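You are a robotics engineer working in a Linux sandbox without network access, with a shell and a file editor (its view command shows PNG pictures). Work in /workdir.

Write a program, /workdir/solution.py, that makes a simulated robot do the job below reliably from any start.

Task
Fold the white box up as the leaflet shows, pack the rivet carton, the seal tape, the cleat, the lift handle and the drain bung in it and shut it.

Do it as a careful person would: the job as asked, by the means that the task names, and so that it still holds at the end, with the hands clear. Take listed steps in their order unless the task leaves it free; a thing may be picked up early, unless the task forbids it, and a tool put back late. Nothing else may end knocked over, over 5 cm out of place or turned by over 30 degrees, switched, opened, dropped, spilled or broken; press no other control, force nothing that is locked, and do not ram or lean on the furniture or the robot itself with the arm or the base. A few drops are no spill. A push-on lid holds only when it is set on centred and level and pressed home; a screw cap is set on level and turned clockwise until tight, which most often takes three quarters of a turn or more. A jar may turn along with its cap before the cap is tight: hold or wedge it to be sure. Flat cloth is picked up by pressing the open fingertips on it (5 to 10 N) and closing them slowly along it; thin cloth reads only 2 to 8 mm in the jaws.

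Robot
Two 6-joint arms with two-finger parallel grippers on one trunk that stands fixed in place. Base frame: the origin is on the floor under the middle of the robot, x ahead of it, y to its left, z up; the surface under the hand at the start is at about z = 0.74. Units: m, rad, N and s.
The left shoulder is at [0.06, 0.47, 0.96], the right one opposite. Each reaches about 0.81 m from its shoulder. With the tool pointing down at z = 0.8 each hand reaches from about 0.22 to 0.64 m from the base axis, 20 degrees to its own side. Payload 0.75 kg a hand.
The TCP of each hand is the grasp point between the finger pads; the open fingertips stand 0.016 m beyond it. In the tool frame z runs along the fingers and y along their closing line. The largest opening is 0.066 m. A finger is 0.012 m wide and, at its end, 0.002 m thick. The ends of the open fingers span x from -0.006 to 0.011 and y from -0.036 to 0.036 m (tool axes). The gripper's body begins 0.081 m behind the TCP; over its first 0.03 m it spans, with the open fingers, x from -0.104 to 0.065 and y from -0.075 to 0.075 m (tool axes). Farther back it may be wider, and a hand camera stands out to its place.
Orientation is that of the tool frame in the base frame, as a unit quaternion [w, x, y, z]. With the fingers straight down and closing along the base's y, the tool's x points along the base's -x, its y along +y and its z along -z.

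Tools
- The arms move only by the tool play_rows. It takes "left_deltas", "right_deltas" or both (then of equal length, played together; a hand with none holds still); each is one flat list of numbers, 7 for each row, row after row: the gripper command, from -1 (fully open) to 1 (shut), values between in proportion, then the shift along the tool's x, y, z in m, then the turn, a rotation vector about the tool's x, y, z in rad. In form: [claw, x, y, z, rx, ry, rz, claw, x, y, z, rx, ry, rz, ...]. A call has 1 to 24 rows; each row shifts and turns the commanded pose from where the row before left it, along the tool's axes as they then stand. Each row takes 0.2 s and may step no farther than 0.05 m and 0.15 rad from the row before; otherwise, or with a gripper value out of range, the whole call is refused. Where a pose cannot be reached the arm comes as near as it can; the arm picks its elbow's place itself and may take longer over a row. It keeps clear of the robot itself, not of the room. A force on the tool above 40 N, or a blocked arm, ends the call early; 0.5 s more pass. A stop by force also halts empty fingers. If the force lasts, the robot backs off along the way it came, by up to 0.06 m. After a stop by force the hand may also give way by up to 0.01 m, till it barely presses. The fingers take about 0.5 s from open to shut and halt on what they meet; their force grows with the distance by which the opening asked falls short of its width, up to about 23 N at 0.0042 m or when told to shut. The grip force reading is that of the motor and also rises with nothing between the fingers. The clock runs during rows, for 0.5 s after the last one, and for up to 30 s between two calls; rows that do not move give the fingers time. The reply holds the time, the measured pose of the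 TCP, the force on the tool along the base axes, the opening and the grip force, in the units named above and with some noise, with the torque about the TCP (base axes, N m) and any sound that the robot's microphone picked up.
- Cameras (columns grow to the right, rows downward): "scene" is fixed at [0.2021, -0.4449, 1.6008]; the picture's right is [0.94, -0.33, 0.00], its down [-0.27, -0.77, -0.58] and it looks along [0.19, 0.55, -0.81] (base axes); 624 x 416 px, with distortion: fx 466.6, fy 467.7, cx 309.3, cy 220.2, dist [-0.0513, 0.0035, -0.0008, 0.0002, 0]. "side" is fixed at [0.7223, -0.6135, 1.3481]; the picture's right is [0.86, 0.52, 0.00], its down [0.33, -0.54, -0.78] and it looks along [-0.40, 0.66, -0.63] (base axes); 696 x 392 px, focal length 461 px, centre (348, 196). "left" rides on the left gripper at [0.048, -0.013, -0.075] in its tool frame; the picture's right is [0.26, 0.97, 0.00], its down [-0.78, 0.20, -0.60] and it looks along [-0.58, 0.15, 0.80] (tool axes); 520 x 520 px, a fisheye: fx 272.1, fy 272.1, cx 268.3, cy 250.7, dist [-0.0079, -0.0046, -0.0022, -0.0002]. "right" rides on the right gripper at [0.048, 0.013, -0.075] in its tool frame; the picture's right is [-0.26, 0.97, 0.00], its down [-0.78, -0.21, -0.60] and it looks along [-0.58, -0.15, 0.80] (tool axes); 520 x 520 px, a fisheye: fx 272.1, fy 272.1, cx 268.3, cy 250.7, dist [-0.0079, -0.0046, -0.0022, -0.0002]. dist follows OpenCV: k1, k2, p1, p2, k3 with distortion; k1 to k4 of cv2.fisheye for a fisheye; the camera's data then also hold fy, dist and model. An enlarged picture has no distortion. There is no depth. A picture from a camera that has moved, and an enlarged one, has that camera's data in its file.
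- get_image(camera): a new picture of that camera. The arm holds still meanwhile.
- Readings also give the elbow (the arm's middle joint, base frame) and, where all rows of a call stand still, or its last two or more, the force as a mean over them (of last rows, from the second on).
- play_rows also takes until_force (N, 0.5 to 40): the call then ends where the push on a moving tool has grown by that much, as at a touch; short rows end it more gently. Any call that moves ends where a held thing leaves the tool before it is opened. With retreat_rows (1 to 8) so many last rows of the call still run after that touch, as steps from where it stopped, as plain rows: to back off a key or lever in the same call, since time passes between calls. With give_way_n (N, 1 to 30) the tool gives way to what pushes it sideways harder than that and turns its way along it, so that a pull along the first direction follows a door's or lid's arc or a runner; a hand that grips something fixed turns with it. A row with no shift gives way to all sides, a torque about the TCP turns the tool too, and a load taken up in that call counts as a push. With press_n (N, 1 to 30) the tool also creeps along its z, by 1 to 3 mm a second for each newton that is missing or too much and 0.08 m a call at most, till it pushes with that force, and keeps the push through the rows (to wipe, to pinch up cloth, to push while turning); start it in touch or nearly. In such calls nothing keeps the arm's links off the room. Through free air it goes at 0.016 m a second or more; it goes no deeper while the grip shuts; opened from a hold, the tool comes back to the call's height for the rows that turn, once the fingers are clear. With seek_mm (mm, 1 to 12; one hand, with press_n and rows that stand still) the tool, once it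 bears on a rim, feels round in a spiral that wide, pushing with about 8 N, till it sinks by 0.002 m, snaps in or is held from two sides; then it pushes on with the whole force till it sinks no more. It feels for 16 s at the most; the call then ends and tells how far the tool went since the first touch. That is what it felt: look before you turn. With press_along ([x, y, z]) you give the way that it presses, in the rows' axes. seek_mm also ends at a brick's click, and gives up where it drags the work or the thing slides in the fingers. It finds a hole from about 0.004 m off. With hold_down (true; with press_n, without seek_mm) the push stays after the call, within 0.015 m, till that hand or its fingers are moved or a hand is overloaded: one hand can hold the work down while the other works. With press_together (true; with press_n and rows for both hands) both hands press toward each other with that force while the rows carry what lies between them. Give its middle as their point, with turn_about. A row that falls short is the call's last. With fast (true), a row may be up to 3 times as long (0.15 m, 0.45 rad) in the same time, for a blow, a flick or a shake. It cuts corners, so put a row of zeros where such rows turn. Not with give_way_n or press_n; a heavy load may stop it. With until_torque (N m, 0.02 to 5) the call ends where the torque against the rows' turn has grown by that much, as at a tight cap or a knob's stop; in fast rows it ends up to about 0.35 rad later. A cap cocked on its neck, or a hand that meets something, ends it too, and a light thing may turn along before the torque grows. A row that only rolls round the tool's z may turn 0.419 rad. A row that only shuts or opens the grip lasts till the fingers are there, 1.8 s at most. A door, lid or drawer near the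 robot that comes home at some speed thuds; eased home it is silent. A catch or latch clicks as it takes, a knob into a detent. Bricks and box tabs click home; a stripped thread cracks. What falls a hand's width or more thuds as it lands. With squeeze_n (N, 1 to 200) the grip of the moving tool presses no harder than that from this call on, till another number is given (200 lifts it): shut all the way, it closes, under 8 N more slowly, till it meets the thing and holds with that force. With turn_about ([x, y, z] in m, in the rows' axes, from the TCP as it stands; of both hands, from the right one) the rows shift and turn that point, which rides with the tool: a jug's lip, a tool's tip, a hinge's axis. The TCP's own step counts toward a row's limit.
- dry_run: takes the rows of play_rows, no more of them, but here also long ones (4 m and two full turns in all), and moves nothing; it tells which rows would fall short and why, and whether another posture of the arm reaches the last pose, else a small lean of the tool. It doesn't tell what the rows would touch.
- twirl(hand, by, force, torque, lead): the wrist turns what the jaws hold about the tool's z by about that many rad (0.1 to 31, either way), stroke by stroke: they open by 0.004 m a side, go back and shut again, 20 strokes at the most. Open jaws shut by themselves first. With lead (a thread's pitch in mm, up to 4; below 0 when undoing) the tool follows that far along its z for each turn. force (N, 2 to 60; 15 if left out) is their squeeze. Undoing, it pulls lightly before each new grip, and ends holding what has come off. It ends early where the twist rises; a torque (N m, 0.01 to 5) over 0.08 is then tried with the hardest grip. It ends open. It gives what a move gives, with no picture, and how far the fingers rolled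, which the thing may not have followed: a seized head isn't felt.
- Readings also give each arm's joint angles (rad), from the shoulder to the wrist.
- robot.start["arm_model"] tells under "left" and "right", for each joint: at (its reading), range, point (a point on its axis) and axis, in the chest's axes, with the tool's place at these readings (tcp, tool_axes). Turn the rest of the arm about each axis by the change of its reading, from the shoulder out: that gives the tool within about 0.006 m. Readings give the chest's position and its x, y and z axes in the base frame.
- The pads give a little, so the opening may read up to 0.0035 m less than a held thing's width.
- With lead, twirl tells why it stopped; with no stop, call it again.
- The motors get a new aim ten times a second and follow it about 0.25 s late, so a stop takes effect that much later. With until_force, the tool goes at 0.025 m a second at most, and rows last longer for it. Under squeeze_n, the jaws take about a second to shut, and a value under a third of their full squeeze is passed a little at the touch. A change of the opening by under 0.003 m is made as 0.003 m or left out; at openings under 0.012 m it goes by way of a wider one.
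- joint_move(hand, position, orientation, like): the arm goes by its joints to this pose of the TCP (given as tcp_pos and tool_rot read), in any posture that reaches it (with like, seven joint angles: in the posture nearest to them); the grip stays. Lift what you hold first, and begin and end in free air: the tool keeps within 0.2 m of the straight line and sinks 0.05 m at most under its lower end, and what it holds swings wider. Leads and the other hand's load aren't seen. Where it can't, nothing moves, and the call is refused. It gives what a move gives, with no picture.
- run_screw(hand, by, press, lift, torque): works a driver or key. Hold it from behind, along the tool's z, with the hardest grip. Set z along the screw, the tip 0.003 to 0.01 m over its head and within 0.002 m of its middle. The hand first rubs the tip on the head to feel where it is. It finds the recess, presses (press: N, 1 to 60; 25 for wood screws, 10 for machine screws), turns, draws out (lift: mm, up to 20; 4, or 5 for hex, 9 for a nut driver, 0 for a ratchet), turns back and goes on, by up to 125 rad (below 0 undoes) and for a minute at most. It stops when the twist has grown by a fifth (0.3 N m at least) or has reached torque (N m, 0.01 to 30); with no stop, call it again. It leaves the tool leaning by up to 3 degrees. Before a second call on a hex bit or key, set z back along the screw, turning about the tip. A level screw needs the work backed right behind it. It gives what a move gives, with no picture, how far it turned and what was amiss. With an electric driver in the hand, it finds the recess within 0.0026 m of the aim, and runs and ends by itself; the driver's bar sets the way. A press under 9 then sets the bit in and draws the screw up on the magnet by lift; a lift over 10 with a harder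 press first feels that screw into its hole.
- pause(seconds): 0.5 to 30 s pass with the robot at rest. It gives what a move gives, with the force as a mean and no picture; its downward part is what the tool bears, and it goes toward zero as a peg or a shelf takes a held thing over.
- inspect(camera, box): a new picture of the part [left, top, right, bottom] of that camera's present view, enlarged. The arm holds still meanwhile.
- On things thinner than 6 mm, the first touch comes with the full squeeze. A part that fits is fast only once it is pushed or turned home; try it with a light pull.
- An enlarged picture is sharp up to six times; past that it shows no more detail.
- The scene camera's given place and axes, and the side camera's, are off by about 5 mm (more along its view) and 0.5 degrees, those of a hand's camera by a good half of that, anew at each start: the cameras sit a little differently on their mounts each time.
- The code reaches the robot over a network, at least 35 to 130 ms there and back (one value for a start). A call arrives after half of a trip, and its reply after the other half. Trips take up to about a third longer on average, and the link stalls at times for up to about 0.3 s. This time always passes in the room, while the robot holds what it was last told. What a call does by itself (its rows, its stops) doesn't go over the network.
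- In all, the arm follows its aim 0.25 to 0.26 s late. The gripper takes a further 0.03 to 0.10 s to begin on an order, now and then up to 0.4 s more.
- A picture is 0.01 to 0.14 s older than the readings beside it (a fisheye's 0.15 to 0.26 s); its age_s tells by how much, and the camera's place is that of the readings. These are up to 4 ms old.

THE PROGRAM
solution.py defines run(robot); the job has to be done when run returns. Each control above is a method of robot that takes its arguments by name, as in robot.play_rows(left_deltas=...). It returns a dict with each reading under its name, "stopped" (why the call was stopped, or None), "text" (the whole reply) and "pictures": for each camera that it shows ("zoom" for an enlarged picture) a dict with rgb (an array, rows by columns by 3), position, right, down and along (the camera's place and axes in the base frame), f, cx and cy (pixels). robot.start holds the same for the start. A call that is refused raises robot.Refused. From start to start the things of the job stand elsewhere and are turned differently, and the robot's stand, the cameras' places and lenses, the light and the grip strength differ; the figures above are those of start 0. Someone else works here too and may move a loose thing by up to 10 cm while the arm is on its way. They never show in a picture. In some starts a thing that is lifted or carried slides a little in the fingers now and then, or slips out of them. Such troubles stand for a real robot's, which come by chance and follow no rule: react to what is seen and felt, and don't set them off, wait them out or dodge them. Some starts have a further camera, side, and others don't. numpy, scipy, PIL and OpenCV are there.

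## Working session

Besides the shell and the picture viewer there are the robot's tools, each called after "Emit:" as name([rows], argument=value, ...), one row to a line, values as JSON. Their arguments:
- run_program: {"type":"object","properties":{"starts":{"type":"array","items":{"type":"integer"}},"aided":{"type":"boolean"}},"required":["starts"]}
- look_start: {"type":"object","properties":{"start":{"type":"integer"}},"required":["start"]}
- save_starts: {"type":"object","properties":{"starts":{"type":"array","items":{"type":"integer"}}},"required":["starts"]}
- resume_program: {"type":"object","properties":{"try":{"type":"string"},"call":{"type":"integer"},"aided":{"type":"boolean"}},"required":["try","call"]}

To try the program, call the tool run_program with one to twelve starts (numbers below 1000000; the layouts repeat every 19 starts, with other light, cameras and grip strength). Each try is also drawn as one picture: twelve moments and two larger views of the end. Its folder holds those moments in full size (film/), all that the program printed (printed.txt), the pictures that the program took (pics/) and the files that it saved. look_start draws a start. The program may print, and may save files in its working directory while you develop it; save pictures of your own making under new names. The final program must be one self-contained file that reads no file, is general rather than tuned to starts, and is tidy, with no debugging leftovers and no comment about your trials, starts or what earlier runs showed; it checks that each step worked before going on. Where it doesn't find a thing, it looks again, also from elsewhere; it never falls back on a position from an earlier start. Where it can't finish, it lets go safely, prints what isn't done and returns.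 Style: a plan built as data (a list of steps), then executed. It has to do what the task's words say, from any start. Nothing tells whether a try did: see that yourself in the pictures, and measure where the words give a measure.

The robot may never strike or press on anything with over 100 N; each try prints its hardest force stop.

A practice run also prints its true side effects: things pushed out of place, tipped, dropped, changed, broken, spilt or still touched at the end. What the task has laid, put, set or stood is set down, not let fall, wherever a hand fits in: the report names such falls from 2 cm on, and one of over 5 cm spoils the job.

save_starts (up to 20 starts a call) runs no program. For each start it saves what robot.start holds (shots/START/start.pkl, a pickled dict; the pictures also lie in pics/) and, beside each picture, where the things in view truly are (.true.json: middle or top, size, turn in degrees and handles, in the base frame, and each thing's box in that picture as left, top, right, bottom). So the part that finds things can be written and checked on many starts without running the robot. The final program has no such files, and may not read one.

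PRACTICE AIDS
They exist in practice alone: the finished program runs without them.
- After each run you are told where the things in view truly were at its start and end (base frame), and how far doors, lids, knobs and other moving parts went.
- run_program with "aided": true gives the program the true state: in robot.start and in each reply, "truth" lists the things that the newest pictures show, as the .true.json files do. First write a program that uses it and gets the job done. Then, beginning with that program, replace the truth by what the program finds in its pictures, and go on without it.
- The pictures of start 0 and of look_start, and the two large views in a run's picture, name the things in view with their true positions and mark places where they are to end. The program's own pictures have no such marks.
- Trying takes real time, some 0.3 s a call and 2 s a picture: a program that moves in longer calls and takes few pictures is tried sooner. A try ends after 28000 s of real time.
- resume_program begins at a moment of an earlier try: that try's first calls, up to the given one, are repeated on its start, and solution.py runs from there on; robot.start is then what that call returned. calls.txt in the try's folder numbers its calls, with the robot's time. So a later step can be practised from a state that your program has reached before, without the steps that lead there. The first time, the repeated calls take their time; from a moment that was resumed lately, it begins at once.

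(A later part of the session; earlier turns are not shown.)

View /workdir/pics/a.png

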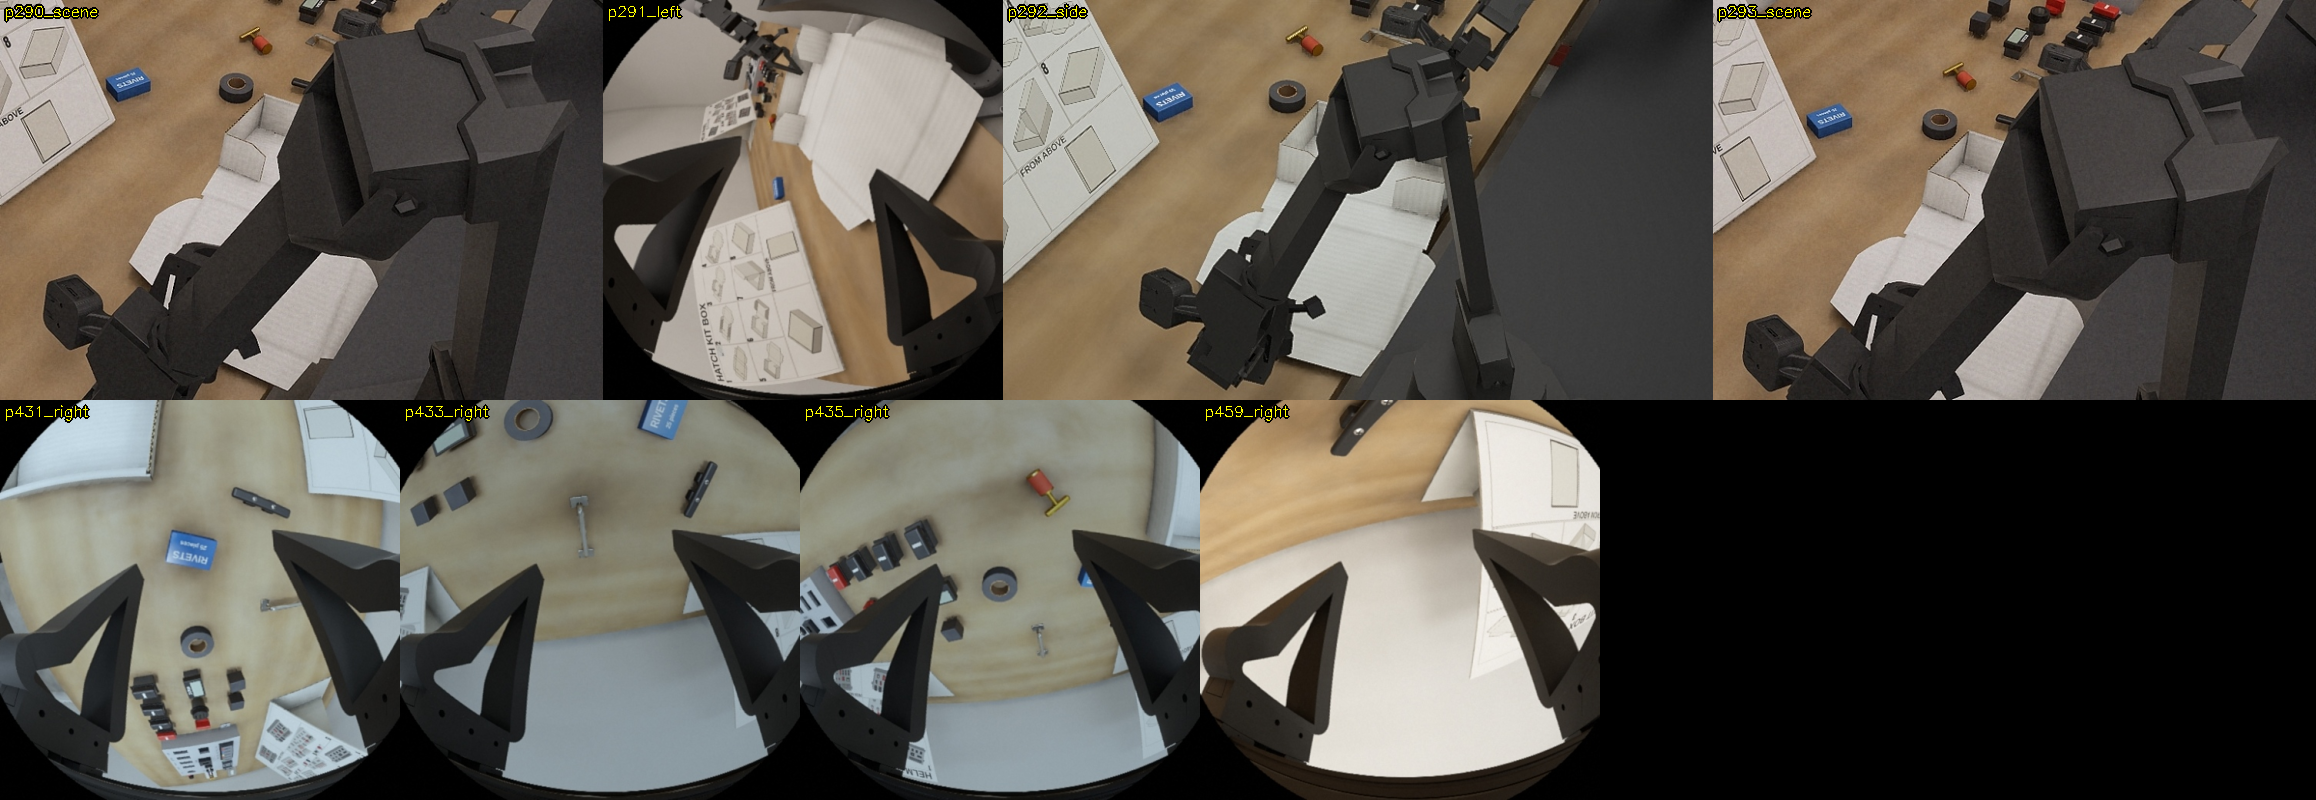

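```bash
cd /workdir && cat dev/body.py; W=150 bash dev/p.sh 074_start1 128 | head -12;  W=150 bash dev/p.sh 074_start1 285 | head -12
```

```text
# ---------------------------------------------------------------- room for the arms
DECK_FRONT, DECK_BOTTOM, DECK_TOP = 0.18, 0.77, 0.833


def along_edges(corners, pairs, step):
    return np.vstack([np.linspace(corners[i], corners[k], 2 + int(np.linalg.norm(corners[i] - corners[k]) / step))
                      for i, k in pairs])


def frustum(a, b):
    """Points on the edges between two level rectangles, each x, x, y, y, z in mm."""
    corners = np.array([(r[i], r[k], r[4]) for r in (a, b) for i, k in ((0, 2), (1, 2), (1, 3), (0, 3))]) / 1000
    pairs = [(k + n, (k + 1) % 4 + n) for k in range(4) for n in (0, 4)] + [(k, k + 4) for k in range(4)]
    return np.unique(along_edges(corners, pairs, 0.022), axis=0)


FINGER = np.vstack([frustum((-3, 9, 0, 2.5, 16), (-24, 22, 2, 26, -45)),
                    frustum((-26, 26, 0, 27, -55), (-26, 26, 0, 27, -76))])
HOUSING = np.vstack([frustum((-22, 22, -75, 75, -81), (-22, 22, -75, 75, -101)),
                     frustum((-104, -45, -22, 22, -96), (-122, -45, -22, 22, -150)),
                     frustum((42, 66, -23, -3, -72), (42, 66, -23, -3, -93))])


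def body(hand, q, gap):
    """Balls (x, y, z, radius) that outline an arm and its hand, the fingers first."""
    t, joints, _ = chain(hand, q)
    finger = FINGER + [0, gap / 2, 0]
    points = np.vstack([finger, finger * [1, -1, 1], HOUSING * [1, SIDE[hand], 1]]) @ t[:3, :3].T + t[:3, 3]
    links = along_edges([joints[0], joints[2], joints[3], t[:3, 3] - 0.125 * t[:3, 2]], [(0, 1), (1, 2), (2, 3)], 0.035)
    return np.vstack([np.c_[points, np.zeros(len(points))], np.c_[links, np.full(len(links), 0.036)]])


def apart(a, b):
    return (cdist(a[:, :3], b[:, :3]) - a[:, 3:] - b[:, 3]).min()


def off_deck(balls):
    d = np.column_stack([balls[:, 0] - DECK_FRONT, np.maximum(DECK_BOTTOM - balls[:, 2], balls[:, 2] - DECK_TOP)])
    return (np.linalg.norm(np.maximum(d, 0), axis=1) + np.minimum(d.max(1), 0) - balls[:, 3]).min()


def joint_room(q):
    """How far (scaled to m) the joints are from their ends, from a stretched elbow and from a straight wrist."""
    return 0.06 * min((q - LIMITS[:, 0]).min() - 0.08, (LIMITS[:, 1] - q).min() - 0.08, q[2] - 0.55, q[4] - 0.2)


def box_balls(box, step=0.03):
    """Points along the panels' rims and over the floor."""
    ts = box.frames()[0]
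    flat = [along_edges(np.c_[poly, np.zeros(len(poly))], [(k - 1, k) for k in range(len(poly))], step) for poly in OUTLINES]
    flat[0] = table_grid((0, 0), 0.1, 0.2 / round(0.2 / step), 0).reshape(-1, 3) * [1, 0.75, 0]
    points = np.vstack([p @ t[:3, :3].T + t[:3, 3] for p, t in zip(flat, ts)])
    return np.c_[points, np.zeros(len(points))]


class Ground:
    """How high things stand on the table, cell by cell."""
    CENTRE, HALF, CELL = np.array([0.45, 0.05]), 0.7, 0.005

    def __init__(self):
        self.fixed = np.zeros(self.grid.shape[:2], np.float32)
        self.height, self.free = self.fixed, self.fixed + 1

    @property
    def grid(self):
        return table_grid(self.CENTRE, self.HALF, self.CELL, TABLE)

    def under(self, thing, margin):
        return (np.abs((self.grid - thing.t[:3, 3]) @ thing.t[:3, :3]) < thing.size / 2 + margin).all(-1)

    def survey(self, overhead, box, things):
        """Note what else stands on the table. What is wide counts as rising away from the robot, like a leaflet's stand."""
        grid = self.grid
        flat = ((grid - box.t[:3, 3]) @ box.t[:3, :2]).reshape(-1, 2)
        blank = np.any([in_polygon(flat, poly) for poly in OUTLINES], 0).reshape(grid.shape[:2])
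        free = (overhead.share("wood", grid, 1.0) > 0.45) | ndimage.binary_dilation(blank, iterations=4)
        x, y = grid[0, :, 0], grid[:, 0, 1]
        off_table = np.cumsum((y > box.t[1, 3]) & (free[:, (x > 0.26) & (x < 0.44)].mean(1) < 0.6)) > 0
        free |= ndimage.binary_dilation(off_table, iterations=3)[:, None] | (x < 0.25)
        for thing in things:
            free |= self.under(thing, 0.01)
        wide = ndimage.binary_opening(~free, np.ones((13, 13)))
        self.fixed = np.where(wide, np.minimum(1.4 * self.CELL * np.cumsum(wide, 1), 0.27),
                              0.038 * ndimage.binary_opening(~free & ~wide, np.ones((3, 3)))).astype(np.float32)
        self.mark(things)

    def mark(self, things):
        height = np.max([self.fixed] + [np.float32(thing.size[2]) * self.under(thing, 0) for thing in things], 0)
        outside, nearest = ndimage.distance_transform_edt(height == 0, return_indices=True)
        self.free = np.float32(self.CELL * np.where(height == 0, outside - 0.5, 0.5 - ndimage.distance_transform_edt(height)))
        self.height = height[tuple(nearest)]

    def room(self, balls):
        cells = (balls[:, :2] - self.CENTRE + self.HALF) / self.CELL
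        beside, above = sample(self.free, cells, 1.0), balls[:, 2] - TABLE - sample(self.height, cells)
        return (np.maximum(beside, 0.6 * above) - balls[:, 3]).min()


TOUCHING = {"arm": -0.014, "deck": -0.010, "table": -0.002}


def rooms(ground, arms):
    """The spare room (m) of each kind for arms given as joints and opening."""
    balls = {h: body(h, *arms[h]) for h in arms}
    out = {"the other arm": apart(*balls.values()) - 0.016} if len(arms) > 1 else {}
    for h, b in balls.items():
        out.update({h + " joints": joint_room(arms[h][0]), h + " deck": off_deck(b) - 0.012,
                    h + " table": b[2 * len(FINGER):, 2].min() - TABLE + 0.0, h + " things": ground.room(b) - 0.003})
    return out


def tray_room(box, tool, gap, balls):
    """The spare room between an arm (its tool's pose and its balls) and the tray into which it reaches."""
    t, rest = inv(box.t) @ tool, balls[2 * len(FINGER):]
    tips, roots = (np.array([(x, s * (gap * 500 + y), z) for x in xs for s in (-1, 1)]) / 1000 @ t[:3, :3].T + t[:3, 3]
                   for xs, y, z in (((-3, 9), 2.5, 16), ((-24, 22), 26, -45)))
    p = np.vstack([tips, tips + (roots - tips) * (0.052 - tips[:, 2:]) / (roots - tips)[:, 2:]])
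    return min(0.1 - np.abs(p[:, 0]).max(), 0.07 - np.abs(p[:, 1] - 0.002).max(),
               off_block(rest, box.t, [0, 0, 0], [0.107, 0.082, 0.056]),
               off_block(rest, box.frames()[0][INDEX["lid"]], [0, 0.195, 0], [0.1, 0.1, 0.045]))


def off_block(balls, t, middle, half):
    beyond = np.abs((balls[:, :3] - t[:3, 3]) @ t[:3, :3] - middle) - half
    return (np.linalg.norm(np.maximum(beyond, 0), axis=1) + np.minimum(beyond.max(1), 0) - balls[:, 3]).min()
seen 135 747/961 fbe~84 off[-4 -1]-0 fbe=86 ffe=-10(24)
== 135 fold the far back ear in
TROUBLE 143 fold the far front ear in - the fingers missed the board ['fold_ear', 'take']
pic 144 off[-7 -2]-0 far=79
seen 156 1422/1772 ffe~-10 off[-4 -1]0 ffe=-10
place -10 > 6 [395. 206. -4.] ['6 left joints@0']
seen 166 960/1173 off[-4 -1]-1
seen 179 887/1151 ffe~94 off[-4 -1]0 far=87 ffe=85(94)
== 179 fold the far front ear in
seen 194 872/1192 nfe~88 off[-4 -1]-0 ffe=85(94) nfe=85
== 194 fold the near front ear in
seen 209 642/802 front~17 off[-4 -2]-0 ffe=85(94) front=17 inner=6 nfe=85(95) top=8
seen 288 252/485 back~41 off[-5 -5]-0
seen 297 438/786 back~39 fw~74 off[-4 -1]0 fw=75
== 297 fold the far wing
seen 301 364/583 back~40 off[-4 -1]0
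!! call 303 LEFT l16
304 far wing | l [55.9 192.3 95.1] e[-0.1 1.4 -1.3] F[1. -1. 0.7] g12.5
pic 305 off[-5 0]0 fw=166
seen 310 412/625 back~35 fw~87 off[-3 0]0 fw=96(87)
TROUBLE 310 crease the far wing - the wing does not stay square ['crease_wing']
pic 311 off[-3 0]0
seen 323 745/1347 back~35 fw~95 off[-5 0]0 back=35 fw=96
== 323 crease the far wing
```

```bash
cd /workdir && cat > dev/evt.py <<'EOF'
exec(open('/workdir/dev/vt.py').read())
import sys
done=set()
for d in sorted((d for a in sys.argv[1:] for d in glob.glob(f'/workdir/runs/{a}*')),reverse=True):
    run=d.split('/')[-1]; st=run.split('start')[1]
    if st in done or not glob.glob(d+'/snap_39*')+glob.glob(d+'/snap_40.*'): continue
    j,log=load(run+'/'*0 ,39 if glob.glob(d+'/snap_39.pkl') else 40)
    V=[view_of(run,e) for n,e in log.items() if n<=40 and e.get('name') in HANDS]
    if len(V)<10: continue
    done.add(st)
    for v in V: v.mount=j.rig.cal.mount[v.name]; v.t=j.rig.cal.camera(v.name,v.q,None)
    T={t['name']:t for n,e in log.items() if n<=40 for t in e.get('truth') or []}
    o=Overhead(V); out=[]; things=[Thing(*e) for e in THINGS]
    for th in things:
        s,th.t=th.find(o,(0.48,-0.12),0.3); out.append(f"{s:.2f}/{1000*np.linalg.norm(th.t[:2,3]-T[th.name]['centre'][:2]):.0f}" if th.name in T else f'{s:.2f}')
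    print(run,*out,flush=True)
EOF
cat > /tmp/e.py <<'EOF'
exec(open('/workdir/dev/ed.py').read())
ed('things','''    brown = (r - g > 0.08) & (r - g < 0.5) & (g - b > 0.15) & (g - b < 0.8) & (g > 3.8)
''','''    warm, flush = (c - np.percentile(c[g > 3], 20) for c in (r - b, r - g))
    brown = (warm > 0.25) & (warm < 1.1) & (flush > 0.06) & (flush < 0.45) & (g > 3.8)
''')
ed('job','''            room = wanted if p is now else min(wanted, rig.ground.room(balls) - 0.003, off_deck(balls) - 0.003)
''','''            room = wanted if p is now else min(wanted, rig.ground.room(balls) - 0.003, off_deck(balls) - 0.003)
            if rising:
                room = min(room, off_deck(balls) - 0.009)
''','''            self.go(hand, grasp(thing, thing.t, *grip).but(gap=OPEN), CARRY)
''','''            self.go(hand, backed(grasp(thing, thing.t, *grip), 0.05, OPEN), 0.04)
''')
EOF
(python3 dev/evt.py 052 053 054 055 06 074 > /tmp/old.txt 2>&1 &) ; sleep 5; python3 /tmp/e.py; python3 dev/mk.py all; python3 dev/evt.py 052 053 054 055 06 074 > /tmp/new.txt 2>&1; sleep 5; paste /tmp/old.txt /tmp/new.txt
```

```text
074_start7 0.73/4 0.81/4 0.77/3 0.84/3 0.67/2	074_start7 0.73/4 0.81/4 0.77/3 0.86/3 0.67/2
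074_start3 0.74/0 0.88/1 0.80/1 0.79/3 0.74/0	074_start3 0.74/0 0.90/1 0.80/1 0.81/3 0.74/0
074_start2 0.34/3 0.31/238 0.46/2 0.63/3 0.05/2	074_start2 0.61/3 0.73/2 0.81/3 0.77/3 0.60/2
074_start14 0.42/8 0.70/9 0.74/9 0.84/9 0.70/10	074_start14 0.42/9 0.70/9 0.75/9 0.82/9 0.69/10
074_start10 0.50/6 0.88/2 0.79/2 0.78/1 0.85/4	074_start10 0.50/6 0.89/2 0.80/2 0.79/1 0.85/4
074_start1 0.71/6 0.81/8 0.81/6 0.77/5 0.70/6	074_start1 0.71/6 0.82/7 0.82/6 0.79/5 0.70/6
068_start5 0.63/1 0.74/3 0.81/1 0.83/3 0.73/2	068_start5 0.63/1 0.74/3 0.81/1 0.84/3 0.72/2
055_start9 0.78/5 0.71/7 0.64/6 0.81/8 0.73/5	055_start9 0.79/5 0.71/7 0.64/6 0.83/8 0.71/5
055_start11 0.50/2 0.54/289 0.70/2 0.57/2 0.68/0	055_start11 0.49/9 0.54/288 0.63/1 0.65/1 0.53/0
Traceback (most recent call last):	Traceback (most recent call last):
  File "/workdir/dev/evt.py", line 7, in <module>	  File "/workdir/dev/evt.py", line 7, in <module>
    j,log=load(run+'/'*0 ,39 if glob.glob(d+'/snap_39.pkl') else 40)	    j,log=load(run+'/'*0 ,39 if glob.glob(d+'/snap_39.pkl') else 40)
  File "<string>", line 14, in load	  File "<string>", line 14, in load
FileNotFoundError: [Errno 2] No such file or directory: '/workdir/runs/054_start0/snap_40.pkl'	FileNotFoundError: [Errno 2] No such file or directory: '/workdir/runs/054_start0/snap_40.pkl'
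```

```bash
cd /workdir && grep "thing" runs/055_start11/out.txt | head -12 | cut -c1-80; cat > /tmp/c.py <<'EOF'
exec(open('/workdir/dev/vt.py').read())
ims=[]
for run,k in (('074_start14',0),('074_start10',0),('055_start11',0),('055_start11',1)):
    j,log=load(run,39 if glob.glob(f'/workdir/runs/{run}/snap_39.pkl') else 40)
    V=[view_of(run,e) for n,e in log.items() if n<=40 and e.get('name') in HANDS]
    for v in V: v.mount=j.rig.cal.mount[v.name]; v.t=j.rig.cal.camera(v.name,v.q,None)
    T={t['name']:t for n,e in log.items() if n<=40 for t in e.get('truth') or []}
    o=Overhead(V); th=Thing(*THINGS[k]); s,t=th.find(o,(0.48,-0.12),0.3); print(s,t[:2,3],T[th.name]['centre'])
    for v,sh,_ in o.views:
        for c in range(3): sh[c]=v.rgb[...,c].astype(np.float32)
    for p in ([t[:2,3]] if k==0 else [t[:2,3],T[th.name]['centre']]):
        g=table_grid(p,0.08,0.001,TABLE+0.012)
        ims.append(np.dstack([o.share(c,g) for c in (2,1,0)]).astype(np.uint8))
        ims.append((255*np.dstack([o.share(c,g) for c in ('blue','wood','dark')])).astype(np.uint8))
sheet(ims,200,6)
EOF
python3 /tmp/c.py
```

```text
    thing 39 rivet carton 0.54 off[ 0 -1]-2 tilt 0
    thing 39 seal tape 0.55 off[-1 -1]-6 tilt 0
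    thing 39 cleat 0.73 off[-1 -1]1 tilt 0
    thing 39 lift handle 0.62 off[ 0 -2]0 tilt 0
    thing 39 drain bung 0.69 off[0 0]1 tilt 11
== snap 39 find the blank and the things t=75.2
  ?? call 47 (-1, 'right things', 0) fold_side>make_room>slide>lift
  ?? call 71 (-1, 'right things', 0) fold_side>make_room>slide>lift
  !! call 150 ['stopped in row 13 (left hand): the held thing left the tool; the
  ?? call 196 (-3, 'left things', 0) fold_side>start_side
  ?? call 312 (-1, 'left things', 0) roll_front>make_room>drag>let_go
  !! call 395 ['stopped in row 19 (left hand): the held thing left the tool; the
0.41794079542160034 [0.64 0.08] [0.64, 0.089, 0.75]
0.4996498227119446 [ 0.63 -0.13] [0.633, -0.126, 0.75]
0.4930344820022583 [0.56 0.04] [0.559, 0.044, 0.75]
0.5441190600395203 [ 0.37 -0.22] [0.622, -0.07, 0.749]
```

View /workdir/pics/a.png

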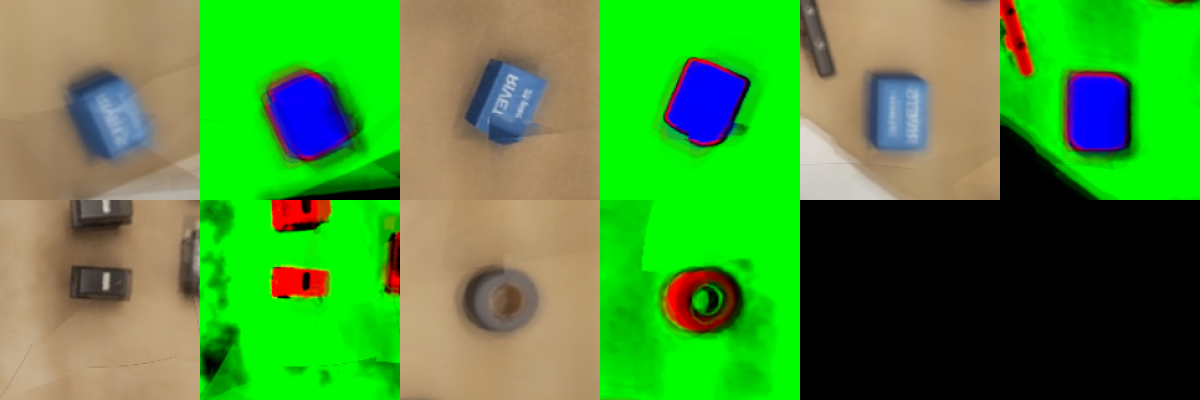

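```bash
cd /workdir && cat > /tmp/e.py <<'EOF'
exec(open('/workdir/dev/ed.py').read())
ed('things','''        outs = [np.maximum(np.abs(x - at) - length / 2, np.abs(y) - width / 2) if width
                else np.abs(np.hypot(x, y) - at) - length / 2 for _, _, at, length, width in self.parts]
''','''        if self.round:
            outs = [np.maximum(np.abs(np.hypot(x, y) - radius) - thick / 2, radius / 2 - x * way[0] - y * way[1])
                    for _, _, radius, thick, way in self.parts]
        else:
            outs = [np.maximum(np.abs(x - at) - length / 2, np.abs(y) - width / 2) for _, _, at, length, width in self.parts]
''','''its looks (colour, height, x, length, width; no width for a ring of radius x);
    its grip (x, height, width) and its place in the box."""''','''its parts (colour, height, then x, length and width, or for a round thing
    radius, thickness and side); its grip (x, height, width); its place in the box. Then how hard (N) it may be held."""''',
'''[("dark", 14, 19, 12, 0), ("core", 19, 0, 18, 0)], (0, 12, 50), (-23, -22), 12),''',
'''[("grey", 14, 19, 12, way) for way in ((1, 0), (0, 1), (-1, 0), (0, -1))]
     + [("core", 19, 0, 18, (0, 0))], (0, 12, 50), (-23, -22), 12),''',
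'[("blue", 11, -14, 28, 38), ("blue", 11, 14, 28, 38)]','[("blue", 11, -15, 30, 41), ("blue", 11, 15, 30, 41)]',
'''            "dark": ramp''','''            "grey": ramp(cool, 0.06, 0.22) * ramp(cool, 1.1, 0.9) * ramp(light, 0.1, -0.1),
            "dark": ramp''')
EOF
python3 /tmp/e.py; python3 dev/mk.py all; sed -i "s/glob.glob(d+'\/snap_39\*')/glob.glob(d+'\/snap_39.*')/" dev/evt.py; python3 dev/evt.py 052 053 054 055 06 074
```

```text
074_start7 0.78/4 0.88/4 0.77/3 0.86/3 0.67/2
074_start3 0.82/1 0.93/1 0.80/1 0.81/3 0.74/0
074_start2 0.65/3 0.89/1 0.81/3 0.77/3 0.60/2
074_start14 0.44/5 0.83/10 0.75/9 0.82/9 0.69/10
074_start10 0.59/2 0.91/1 0.80/2 0.79/1 0.85/4
074_start1 0.76/6 0.89/8 0.82/6 0.79/5 0.70/6
068_start5 0.60/2 0.76/3 0.81/1 0.84/3 0.72/2
055_start9 0.77/6 0.81/6 0.64/6 0.83/8 0.71/5
055_start11 0.55/2 0.55/4 0.63/1 0.65/1 0.53/0
052_start13 0.75/3 0.89/3 0.76/2 0.85/1 0.74/2
052_start0 0.78/3 0.67/4 0.83/2 0.88/3 0.72/1
```

```bash
cd /workdir && python3 - <<'EOF'
s=open('dev/evt.py').read()
s=s.replace("    print(run,*out,flush=True)","""    for th in things:
        class O:
            def share(self,c,g,u=0.0): return (o.share(c,g,u)*(np.linalg.norm(g[...,:2]-th.t[:2,3],axis=-1)>0.05)).astype(np.float32)
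        s,t=th.find(O(),(0.48,-0.12),0.3); out.append(f"| {s:.2f} "+min(T,key=lambda n:np.linalg.norm(np.array(T[n].get('centre',[9,9]))[:2]-t[:2,3]))[-8:])
    print(run,*out,flush=True)""")
open('dev/evt.py','w').write(s)
EOF
python3 dev/evt.py 052 053 054 055 06 074
```

```text
074_start7 0.78/4 0.88/4 0.77/3 0.86/3 0.67/2 | 0.00 t carton | 0.51 oltmeter | 0.37 p rocker | 0.33 ront ear | 0.00 eal tape
074_start3 0.82/1 0.93/1 0.80/1 0.81/3 0.74/0 | 0.00 oltmeter | 0.44 p rocker | 0.36 be relay | 0.33 ront ear | 0.00 eal tape
074_start2 0.65/3 0.89/1 0.81/3 0.77/3 0.60/2 | 0.00 p rocker | 0.48 oltmeter | 0.36 p rocker | 0.32 back ear | 0.00 eal tape
074_start14 0.44/5 0.83/10 0.75/9 0.82/9 0.69/10 | 0.00 t carton | 0.39 p rocker | 0.38 p rocker | 0.31 ront ear | 0.00 eal tape
074_start10 0.59/2 0.91/1 0.80/2 0.79/1 0.85/4 | 0.00 t carton | 0.50 oltmeter | 0.41 p rocker | 0.33 ner wall | 0.01 eal tape
074_start1 0.76/6 0.89/8 0.82/6 0.79/5 0.70/6 | 0.00 p rocker | 0.45 oltmeter | 0.38 be relay | 0.33 ront ear | 0.00 eal tape
068_start5 0.60/2 0.76/3 0.81/1 0.84/3 0.72/2 | 0.00 t carton | 0.45 oltmeter | 0.41 oltmeter | 0.32 ner wall | 0.00 eal tape
055_start9 0.77/6 0.81/6 0.64/6 0.83/8 0.71/5 | 0.00 oltmeter | 0.37 p rocker | 0.28 p rocker | 0.36 p rocker | 0.00 cleat
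055_start11 0.55/2 0.55/4 0.63/1 0.65/1 0.53/0 | 0.00 n rocker | 0.38 p rocker | 0.35 oltmeter | 0.48 p rocker | 0.00 eal tape
052_start13 0.75/3 0.89/3 0.76/2 0.85/1 0.74/2 | 0.00 t carton | 0.47 t carton | 0.38 p rocker | 0.32 ner wall | 0.00 eal tape
052_start0 0.78/3 0.67/4 0.83/2 0.88/3 0.72/1 | 0.00 eal tape | 0.49 oltmeter | 0.38 be relay | 0.32 ner wall | 0.00 eal tape
```

```bash
cd /workdir && sed -i 's/cv2.minMaxLoc(np.prod(on, 0) \*\* (1 \/ len(on)) \* beside \*\* 1.5)/cv2.minMaxLoc(np.min(on, 0) ** 0.8 * beside ** 1.5)/' dev/things.py && python3 dev/mk.py all && python3 dev/evt.py 052 053 054 055 06 074; grep -h "thing [0-9][0-9][0-9]" runs/074_start{1,3,10}/out.txt | cut -c10-60 | tr '\n' ';'
```

```text
074_start7 0.79/4 0.87/4 0.77/4 0.85/3 0.58/4 | 0.00 t carton | 0.40 oltmeter | 0.38 oltmeter | 0.32 ront ear | 0.00 eal tape
074_start3 0.82/0 0.92/1 0.82/1 0.83/2 0.72/0 | 0.00 oltmeter | 0.33 p rocker | 0.35 be relay | 0.33 ront ear | 0.00 eal tape
074_start2 0.70/3 0.87/1 0.81/4 0.79/3 0.51/4 | 0.00 p rocker | 0.36 oltmeter | 0.37 p rocker | 0.39 ain bung | 0.00 eal tape
074_start14 0.45/5 0.80/10 0.76/8 0.81/10 0.71/10 | 0.00 t carton | 0.38 p rocker | 0.38 t handle | 0.30 ront ear | 0.00 eal tape
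074_start10 0.59/2 0.89/2 0.80/2 0.73/1 0.85/3 | 0.00 t carton | 0.33 oltmeter | 0.40 p rocker | 0.33 ner wall | 0.01 eal tape
074_start1 0.74/5 0.88/8 0.82/4 0.75/6 0.58/8 | 0.00 p rocker | 0.39 oltmeter | 0.37 be relay | 0.32 ront ear | 0.00 eal tape
068_start5 0.65/4 0.74/4 0.83/1 0.82/2 0.73/2 | 0.00 t carton | 0.34 oltmeter | 0.41 oltmeter | 0.30 ner wall | 0.00 eal tape
055_start9 0.78/4 0.78/6 0.62/9 0.81/6 0.71/5 | 0.00 oltmeter | 0.35 cleat | 0.29 oltmeter | 0.33 p rocker | 0.00 eal tape
055_start11 0.56/1 0.53/4 0.66/1 0.60/2 0.51/0 | 0.00 n rocker | 0.31 p rocker | 0.33 p rocker | 0.50 p rocker | 0.00 eal tape
052_start13 0.75/2 0.88/3 0.77/2 0.83/2 0.65/3 | 0.00 t carton | 0.32 cleat | 0.39 p rocker | 0.31 ner wall | 0.00 eal tape
052_start0 0.79/3 0.64/4 0.81/2 0.89/3 0.62/4 | 0.00 eal tape | 0.32 cleat | 0.39 p rocker | 0.32 ront ear | 0.00 eal tape
 388 rivet carton 0.86 off[-8 -2]-1 tilt 0; 406 seal tape 0.97 off[-7 -2]81 tilt 0; 423 cleat 0.90 off[-4 -2]-1 tilt 0; 439 lift handle 0.89 off[-6 -3]0 tilt 0; 453 lift handle 0.89 off[-4 -2]-1 tilt 0; 469 drain bung 0.75 off[-7  0]-1 tilt 11; 406 rivet carton 0.43 off[-10  -7]-90 tilt 0; 408 rivet carton 0.43 off[ 1 -4]0 tilt 0; 410 rivet carton 0.80 off[ 6 -1]0 tilt 0; 426 seal tape 0.97 off[-1  0]-9 tilt 0; 444 cleat 0.85 off[ 1 -1]0 tilt 0; 463 lift handle 0.78 off[ 2 -2]-1 tilt 0; 480 drain bung 0.84 off[0 0]-2 tilt 11; 455 rivet carton 0.87 off[0 1]1 tilt 0; 470 rivet carton 0.52 off[0 4]2 tilt 0; 487 seal tape 0.97 off[-2  2]-77 tilt 0; 505 cleat 0.88 off[-2  0]0 tilt 0; 523 lift handle 0.85 off[-1  1]0 tilt 0; 542 drain bung 0.79 off[-2  3]-1 tilt 11;
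```

```bash
cd /workdir && cat > /tmp/e.py <<'EOF'
exec(open('/workdir/dev/ed.py').read())
ed('things','np.min(on, 0) ** 0.8 * beside','np.prod(on, 0) ** (1 / len(on)) * beside','SEEN = 0.36','SEEN = 0.3',
'''[("grey", 14, 19, 12, way) for way in ((1, 0), (0, 1), (-1, 0), (0, -1))]
     + [("core", 19, 0, 18, (0, 0))], (0''','''[(*part, way) for part in (("grey", 14, 19, 12), ("core", 19, 0, 18))
                                 for way in ((1, 0), (0, 1), (-1, 0), (0, -1))], (0''',
'''    def width(self, turn):''','''    @property
    def sure(self):
        """How well it must be seen from close by; much else on the table is grey."""
        return SEEN if self.parts[0][0] in ("blue", "red") else 0.5

    def width(self, turn):''')
ed('job','''        thing.t = t if score > SEEN else None
        note_thing(thing, score, t)
        return score > SEEN''','''        thing.t = t if score > thing.sure else None
        note_thing(thing, score, t)
        return score > thing.sure''')
EOF
python3 /tmp/e.py; python3 dev/mk.py all && python3 dev/evt.py 052 055 074_start7 | cut -c1-100; cat dev/mk.py; python3 dev/mk.py all 074_start7 456
```

```text
074_start7 0.78/4 0.90/4 0.77/3 0.86/3 0.67/2 | 0.00 t carton | 0.41 oltmeter | 0.37 p rocker | 0.33
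055_start9 0.77/6 0.83/6 0.64/6 0.83/8 0.71/5 | 0.00 oltmeter | 0.38 cleat | 0.28 p rocker | 0.36 p 
055_start5 0.60/2 0.78/3 0.81/1 0.84/2 0.73/2 | 0.00 t carton | 0.41 oltmeter | 0.42 oltmeter | 0.32
055_start14 0.45/5 0.85/10 0.75/9 0.83/9 0.68/10 | 0.00 t carton | 0.35 p rocker | 0.38 p rocker | 0
055_start11 0.55/2 0.56/3 0.63/1 0.65/1 0.53/0 | 0.00 n rocker | 0.38 p rocker | 0.35 oltmeter | 0.4
055_start1 0.76/7 0.91/8 0.82/6 0.78/6 0.71/7 | 0.00 p rocker | 0.38 cleat | 0.40 t barrel | 0.33 ro
052_start3 0.82/0 0.95/1 0.80/1 0.81/1 0.74/0 | 0.00 oltmeter | 0.37 be relay | 0.36 be relay | 0.33
052_start13 0.75/3 0.91/3 0.76/2 0.85/1 0.74/2 | 0.00 t carton | 0.36 cleat | 0.38 p rocker | 0.32 n
052_start0 0.78/3 0.68/3 0.83/2 0.88/3 0.72/1 | 0.00 eal tape | 0.35 be relay | 0.38 be relay | 0.32
import sys,base64,glob
exp=sys.argv[1]; st=''
if len(sys.argv)>2: st=base64.b64encode(open(sorted(glob.glob(f'runs/{sys.argv[2]}*/snap_{sys.argv[3]}.pkl'))[0],'rb').read()).decode()
parts=open('dev/parts.txt').read().split()
src=''.join(open(f'dev/{n}.py').read() for n in parts+['devtools',exp])+f'\nSTATE = "{st}"\n'
compile(src,'s','exec'); open('solution.py','w').write(src)
```

Emit:
resume_program(try="074_start7", call=456, aided=true)

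```text
start 7: the program ran to its end; ended at 997 s after 99 calls; force stops 0; side effects: none; picture: runs/075_start7/film.png
truly, at the start (base frame, m): white box middle [0.354, 0.163, 0.741], turned 20.0 degrees; rivet carton middle [0.525, -0.121, 0.75], turned 4.0 degrees; white box inside top [0.353, 0.165, 0.743], turned 20.0 degrees; seal tape middle [0.54, -0.244, 0.749], turned -53.0 degrees; cleat middle [0.602, -0.03, 0.749], turned 145.0 degrees; lift handle middle [0.435, -0.082, 0.75], turned -31.0 degrees; drain bung middle [0.323, -0.115, 0.75], turned 19.0 degrees; lamp rocker middle [0.37, -0.33, 0.759], turned -87.0 degrees; white box left side middle [0.235, 0.121, 0.741], turned to 0.0 degrees (shut 90.0, open 0.0); white box front wall middle [0.388, 0.068, 0.741], turned to -0.0 degrees (shut 90.0, open 0.0); white box back wall middle [0.32, 0.259, 0.741], turned to -0.0 degrees (shut 90.0, open 0.0); voltmeter middle [0.455, -0.345, 0.754], turned -86.0 degrees; lamp rocker middle [0.37, -0.386, 0.759], turned -94.0 degrees; white box wall top middle [0.397, 0.042, 0.741], turned to -0.0 degrees (shut 90.0, open 0.0); white box left front ear middle [0.269, 0.025, 0.741], turned to -0.0 degrees (shut 90.0, open 0.0); white box left back ear middle [0.201, 0.216, 0.741], turned to 0.0 degrees (shut 90.0, open 0.0)
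truly, at the end (base frame, m): white box middle [0.324, 0.058, 0.741], turned 8.0 degrees; rivet carton middle [0.356, 0.069, 0.753], turned 98.0 degrees; white box inside top [0.324, 0.06, 0.743], turned 8.0 degrees; seal tape middle [0.31, 0.032, 0.752], turned -128.0 degrees; cleat middle [0.265, 0.049, 0.752], turned -82.0 degrees; lift handle middle [0.39, 0.073, 0.753], turned -83.0 degrees; drain bung middle [0.301, 0.084, 0.753], turned 98.0 degrees; lamp rocker middle [0.37, -0.386, 0.759], turned -94.0 degrees; lamp rocker middle [0.37, -0.442, 0.759], turned -88.0 degrees; lamp rocker middle [0.37, -0.33, 0.759], turned -87.0 degrees; horn rocker middle [0.37, -0.498, 0.759], turned -92.0 degrees; power outlet barrel middle [0.455, -0.42, 0.76], turned -90.0 degrees; voltmeter middle [0.455, -0.345, 0.754], turned -86.0 degrees; main switch grip middle [0.455, -0.488, 0.756], turned -96.0 degrees; cube relay middle [0.53, -0.421, 0.758], turned -93.0 degrees; cube relay middle [0.53, -0.355, 0.758], turned -85.0 degrees
truly, parts that move: white box left side turns from 90 (shut) to 0 (open) degrees: 0 at the start, 0 to 151.5 on the way, 89.3 at the end; white box front wall turns from 90 (shut) to 0 (open) degrees: -0 at the start, -2.8 to 90.5 on the way, 89.5 at the end; white box back wall turns from 90 (shut) to 0 (open) degrees: -0 at the start, -1 to 90.5 on the way, 87.5 at the end; white box wall top turns from 90 (shut) to 0 (open) degrees: -0 at the start, -0.1 to 97.5 on the way, 82 at the end; white box left front ear turns from 90 (shut) to 0 (open) degrees: -0 at the start, -38.6 to 153.6 on the way, 89.6 at the end; white box left back ear turns from 90 (shut) to 0 (open) degrees: 0 at the start, -39 to 155.2 on the way, 86.5 at the end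; white box lid flap turns from 90 (shut) to 0 (open) degrees: 0 at the start, -9 to 116.9 on the way, 86.1 at the end; white box lid turns from 90 (shut) to 0 (open) degrees: -0 at the start, -7.9 to 93.6 on the way, 93.6 at the end
```

```bash
cd /workdir && W=140 bash dev/p.sh 075_start7 | grep -E "plan|thing|seen|TROUBLE|\?\?|drop" | head -30; python3 dev/mk.py all
```

```text
plan right (180, -56, 50) False
thing 458 cleat 0.54 off[-8 -5]0 tilt 0
?? call 462 (-3, 'right joints', 0) pack>shift
?? call 463 (-3, 'right joints', 0) pack>shift
467 drop | r [236.4 -162.4 12.4] e[2.8 1.1 4.1] F[-5.6 -2.7 6.1] g17.2
plan right (180, -32, 0) True
thing 470 cleat 0.93 off[-2 -7]0 tilt 0
seen 480 365/573 off[2 -5]0 back=39 ffe=90 front=90 inner=97 nbe=86 near=90 nfe=90 nw=95 top=82
484 drop | r [-61.8 8.7 9.2] e[1.2 3. 0.3] F[-3.4 -3.6 3. ] g17.2
?? call 485 (-1, 'right deck', 0) pack>shift
plan right (0, -24, 0) True
thing 487 lift handle 0.89 off[-1 -3]-0 tilt 0
seen 497 371/638 off[1 -4]-1 far=90 fbe=86 fw=94
501 drop | r [67.7 8.1 11.3] e[1.7 3.2 1.3] F[-7.1 -7.7 2. ] g6.8
plan right (0, -8, 0) True
thing 504 drain bung 0.84 off[-2 -2]-1 tilt 11
seen 513 372/599 off[2 -3]-0
517 drop | r [-18.8 23.6 7.4] e[2.2 -0.2 0.7] F[-4. -5.2 1. ] g18.8
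seen 525 369/748 back~39 off[1 -5]-0 flap=66
seen 553 192/409 back~90 lid~87 flap~50 off[-1 -2]0 back=88 fbe=89 flap=86(50) lid=94(87)
```

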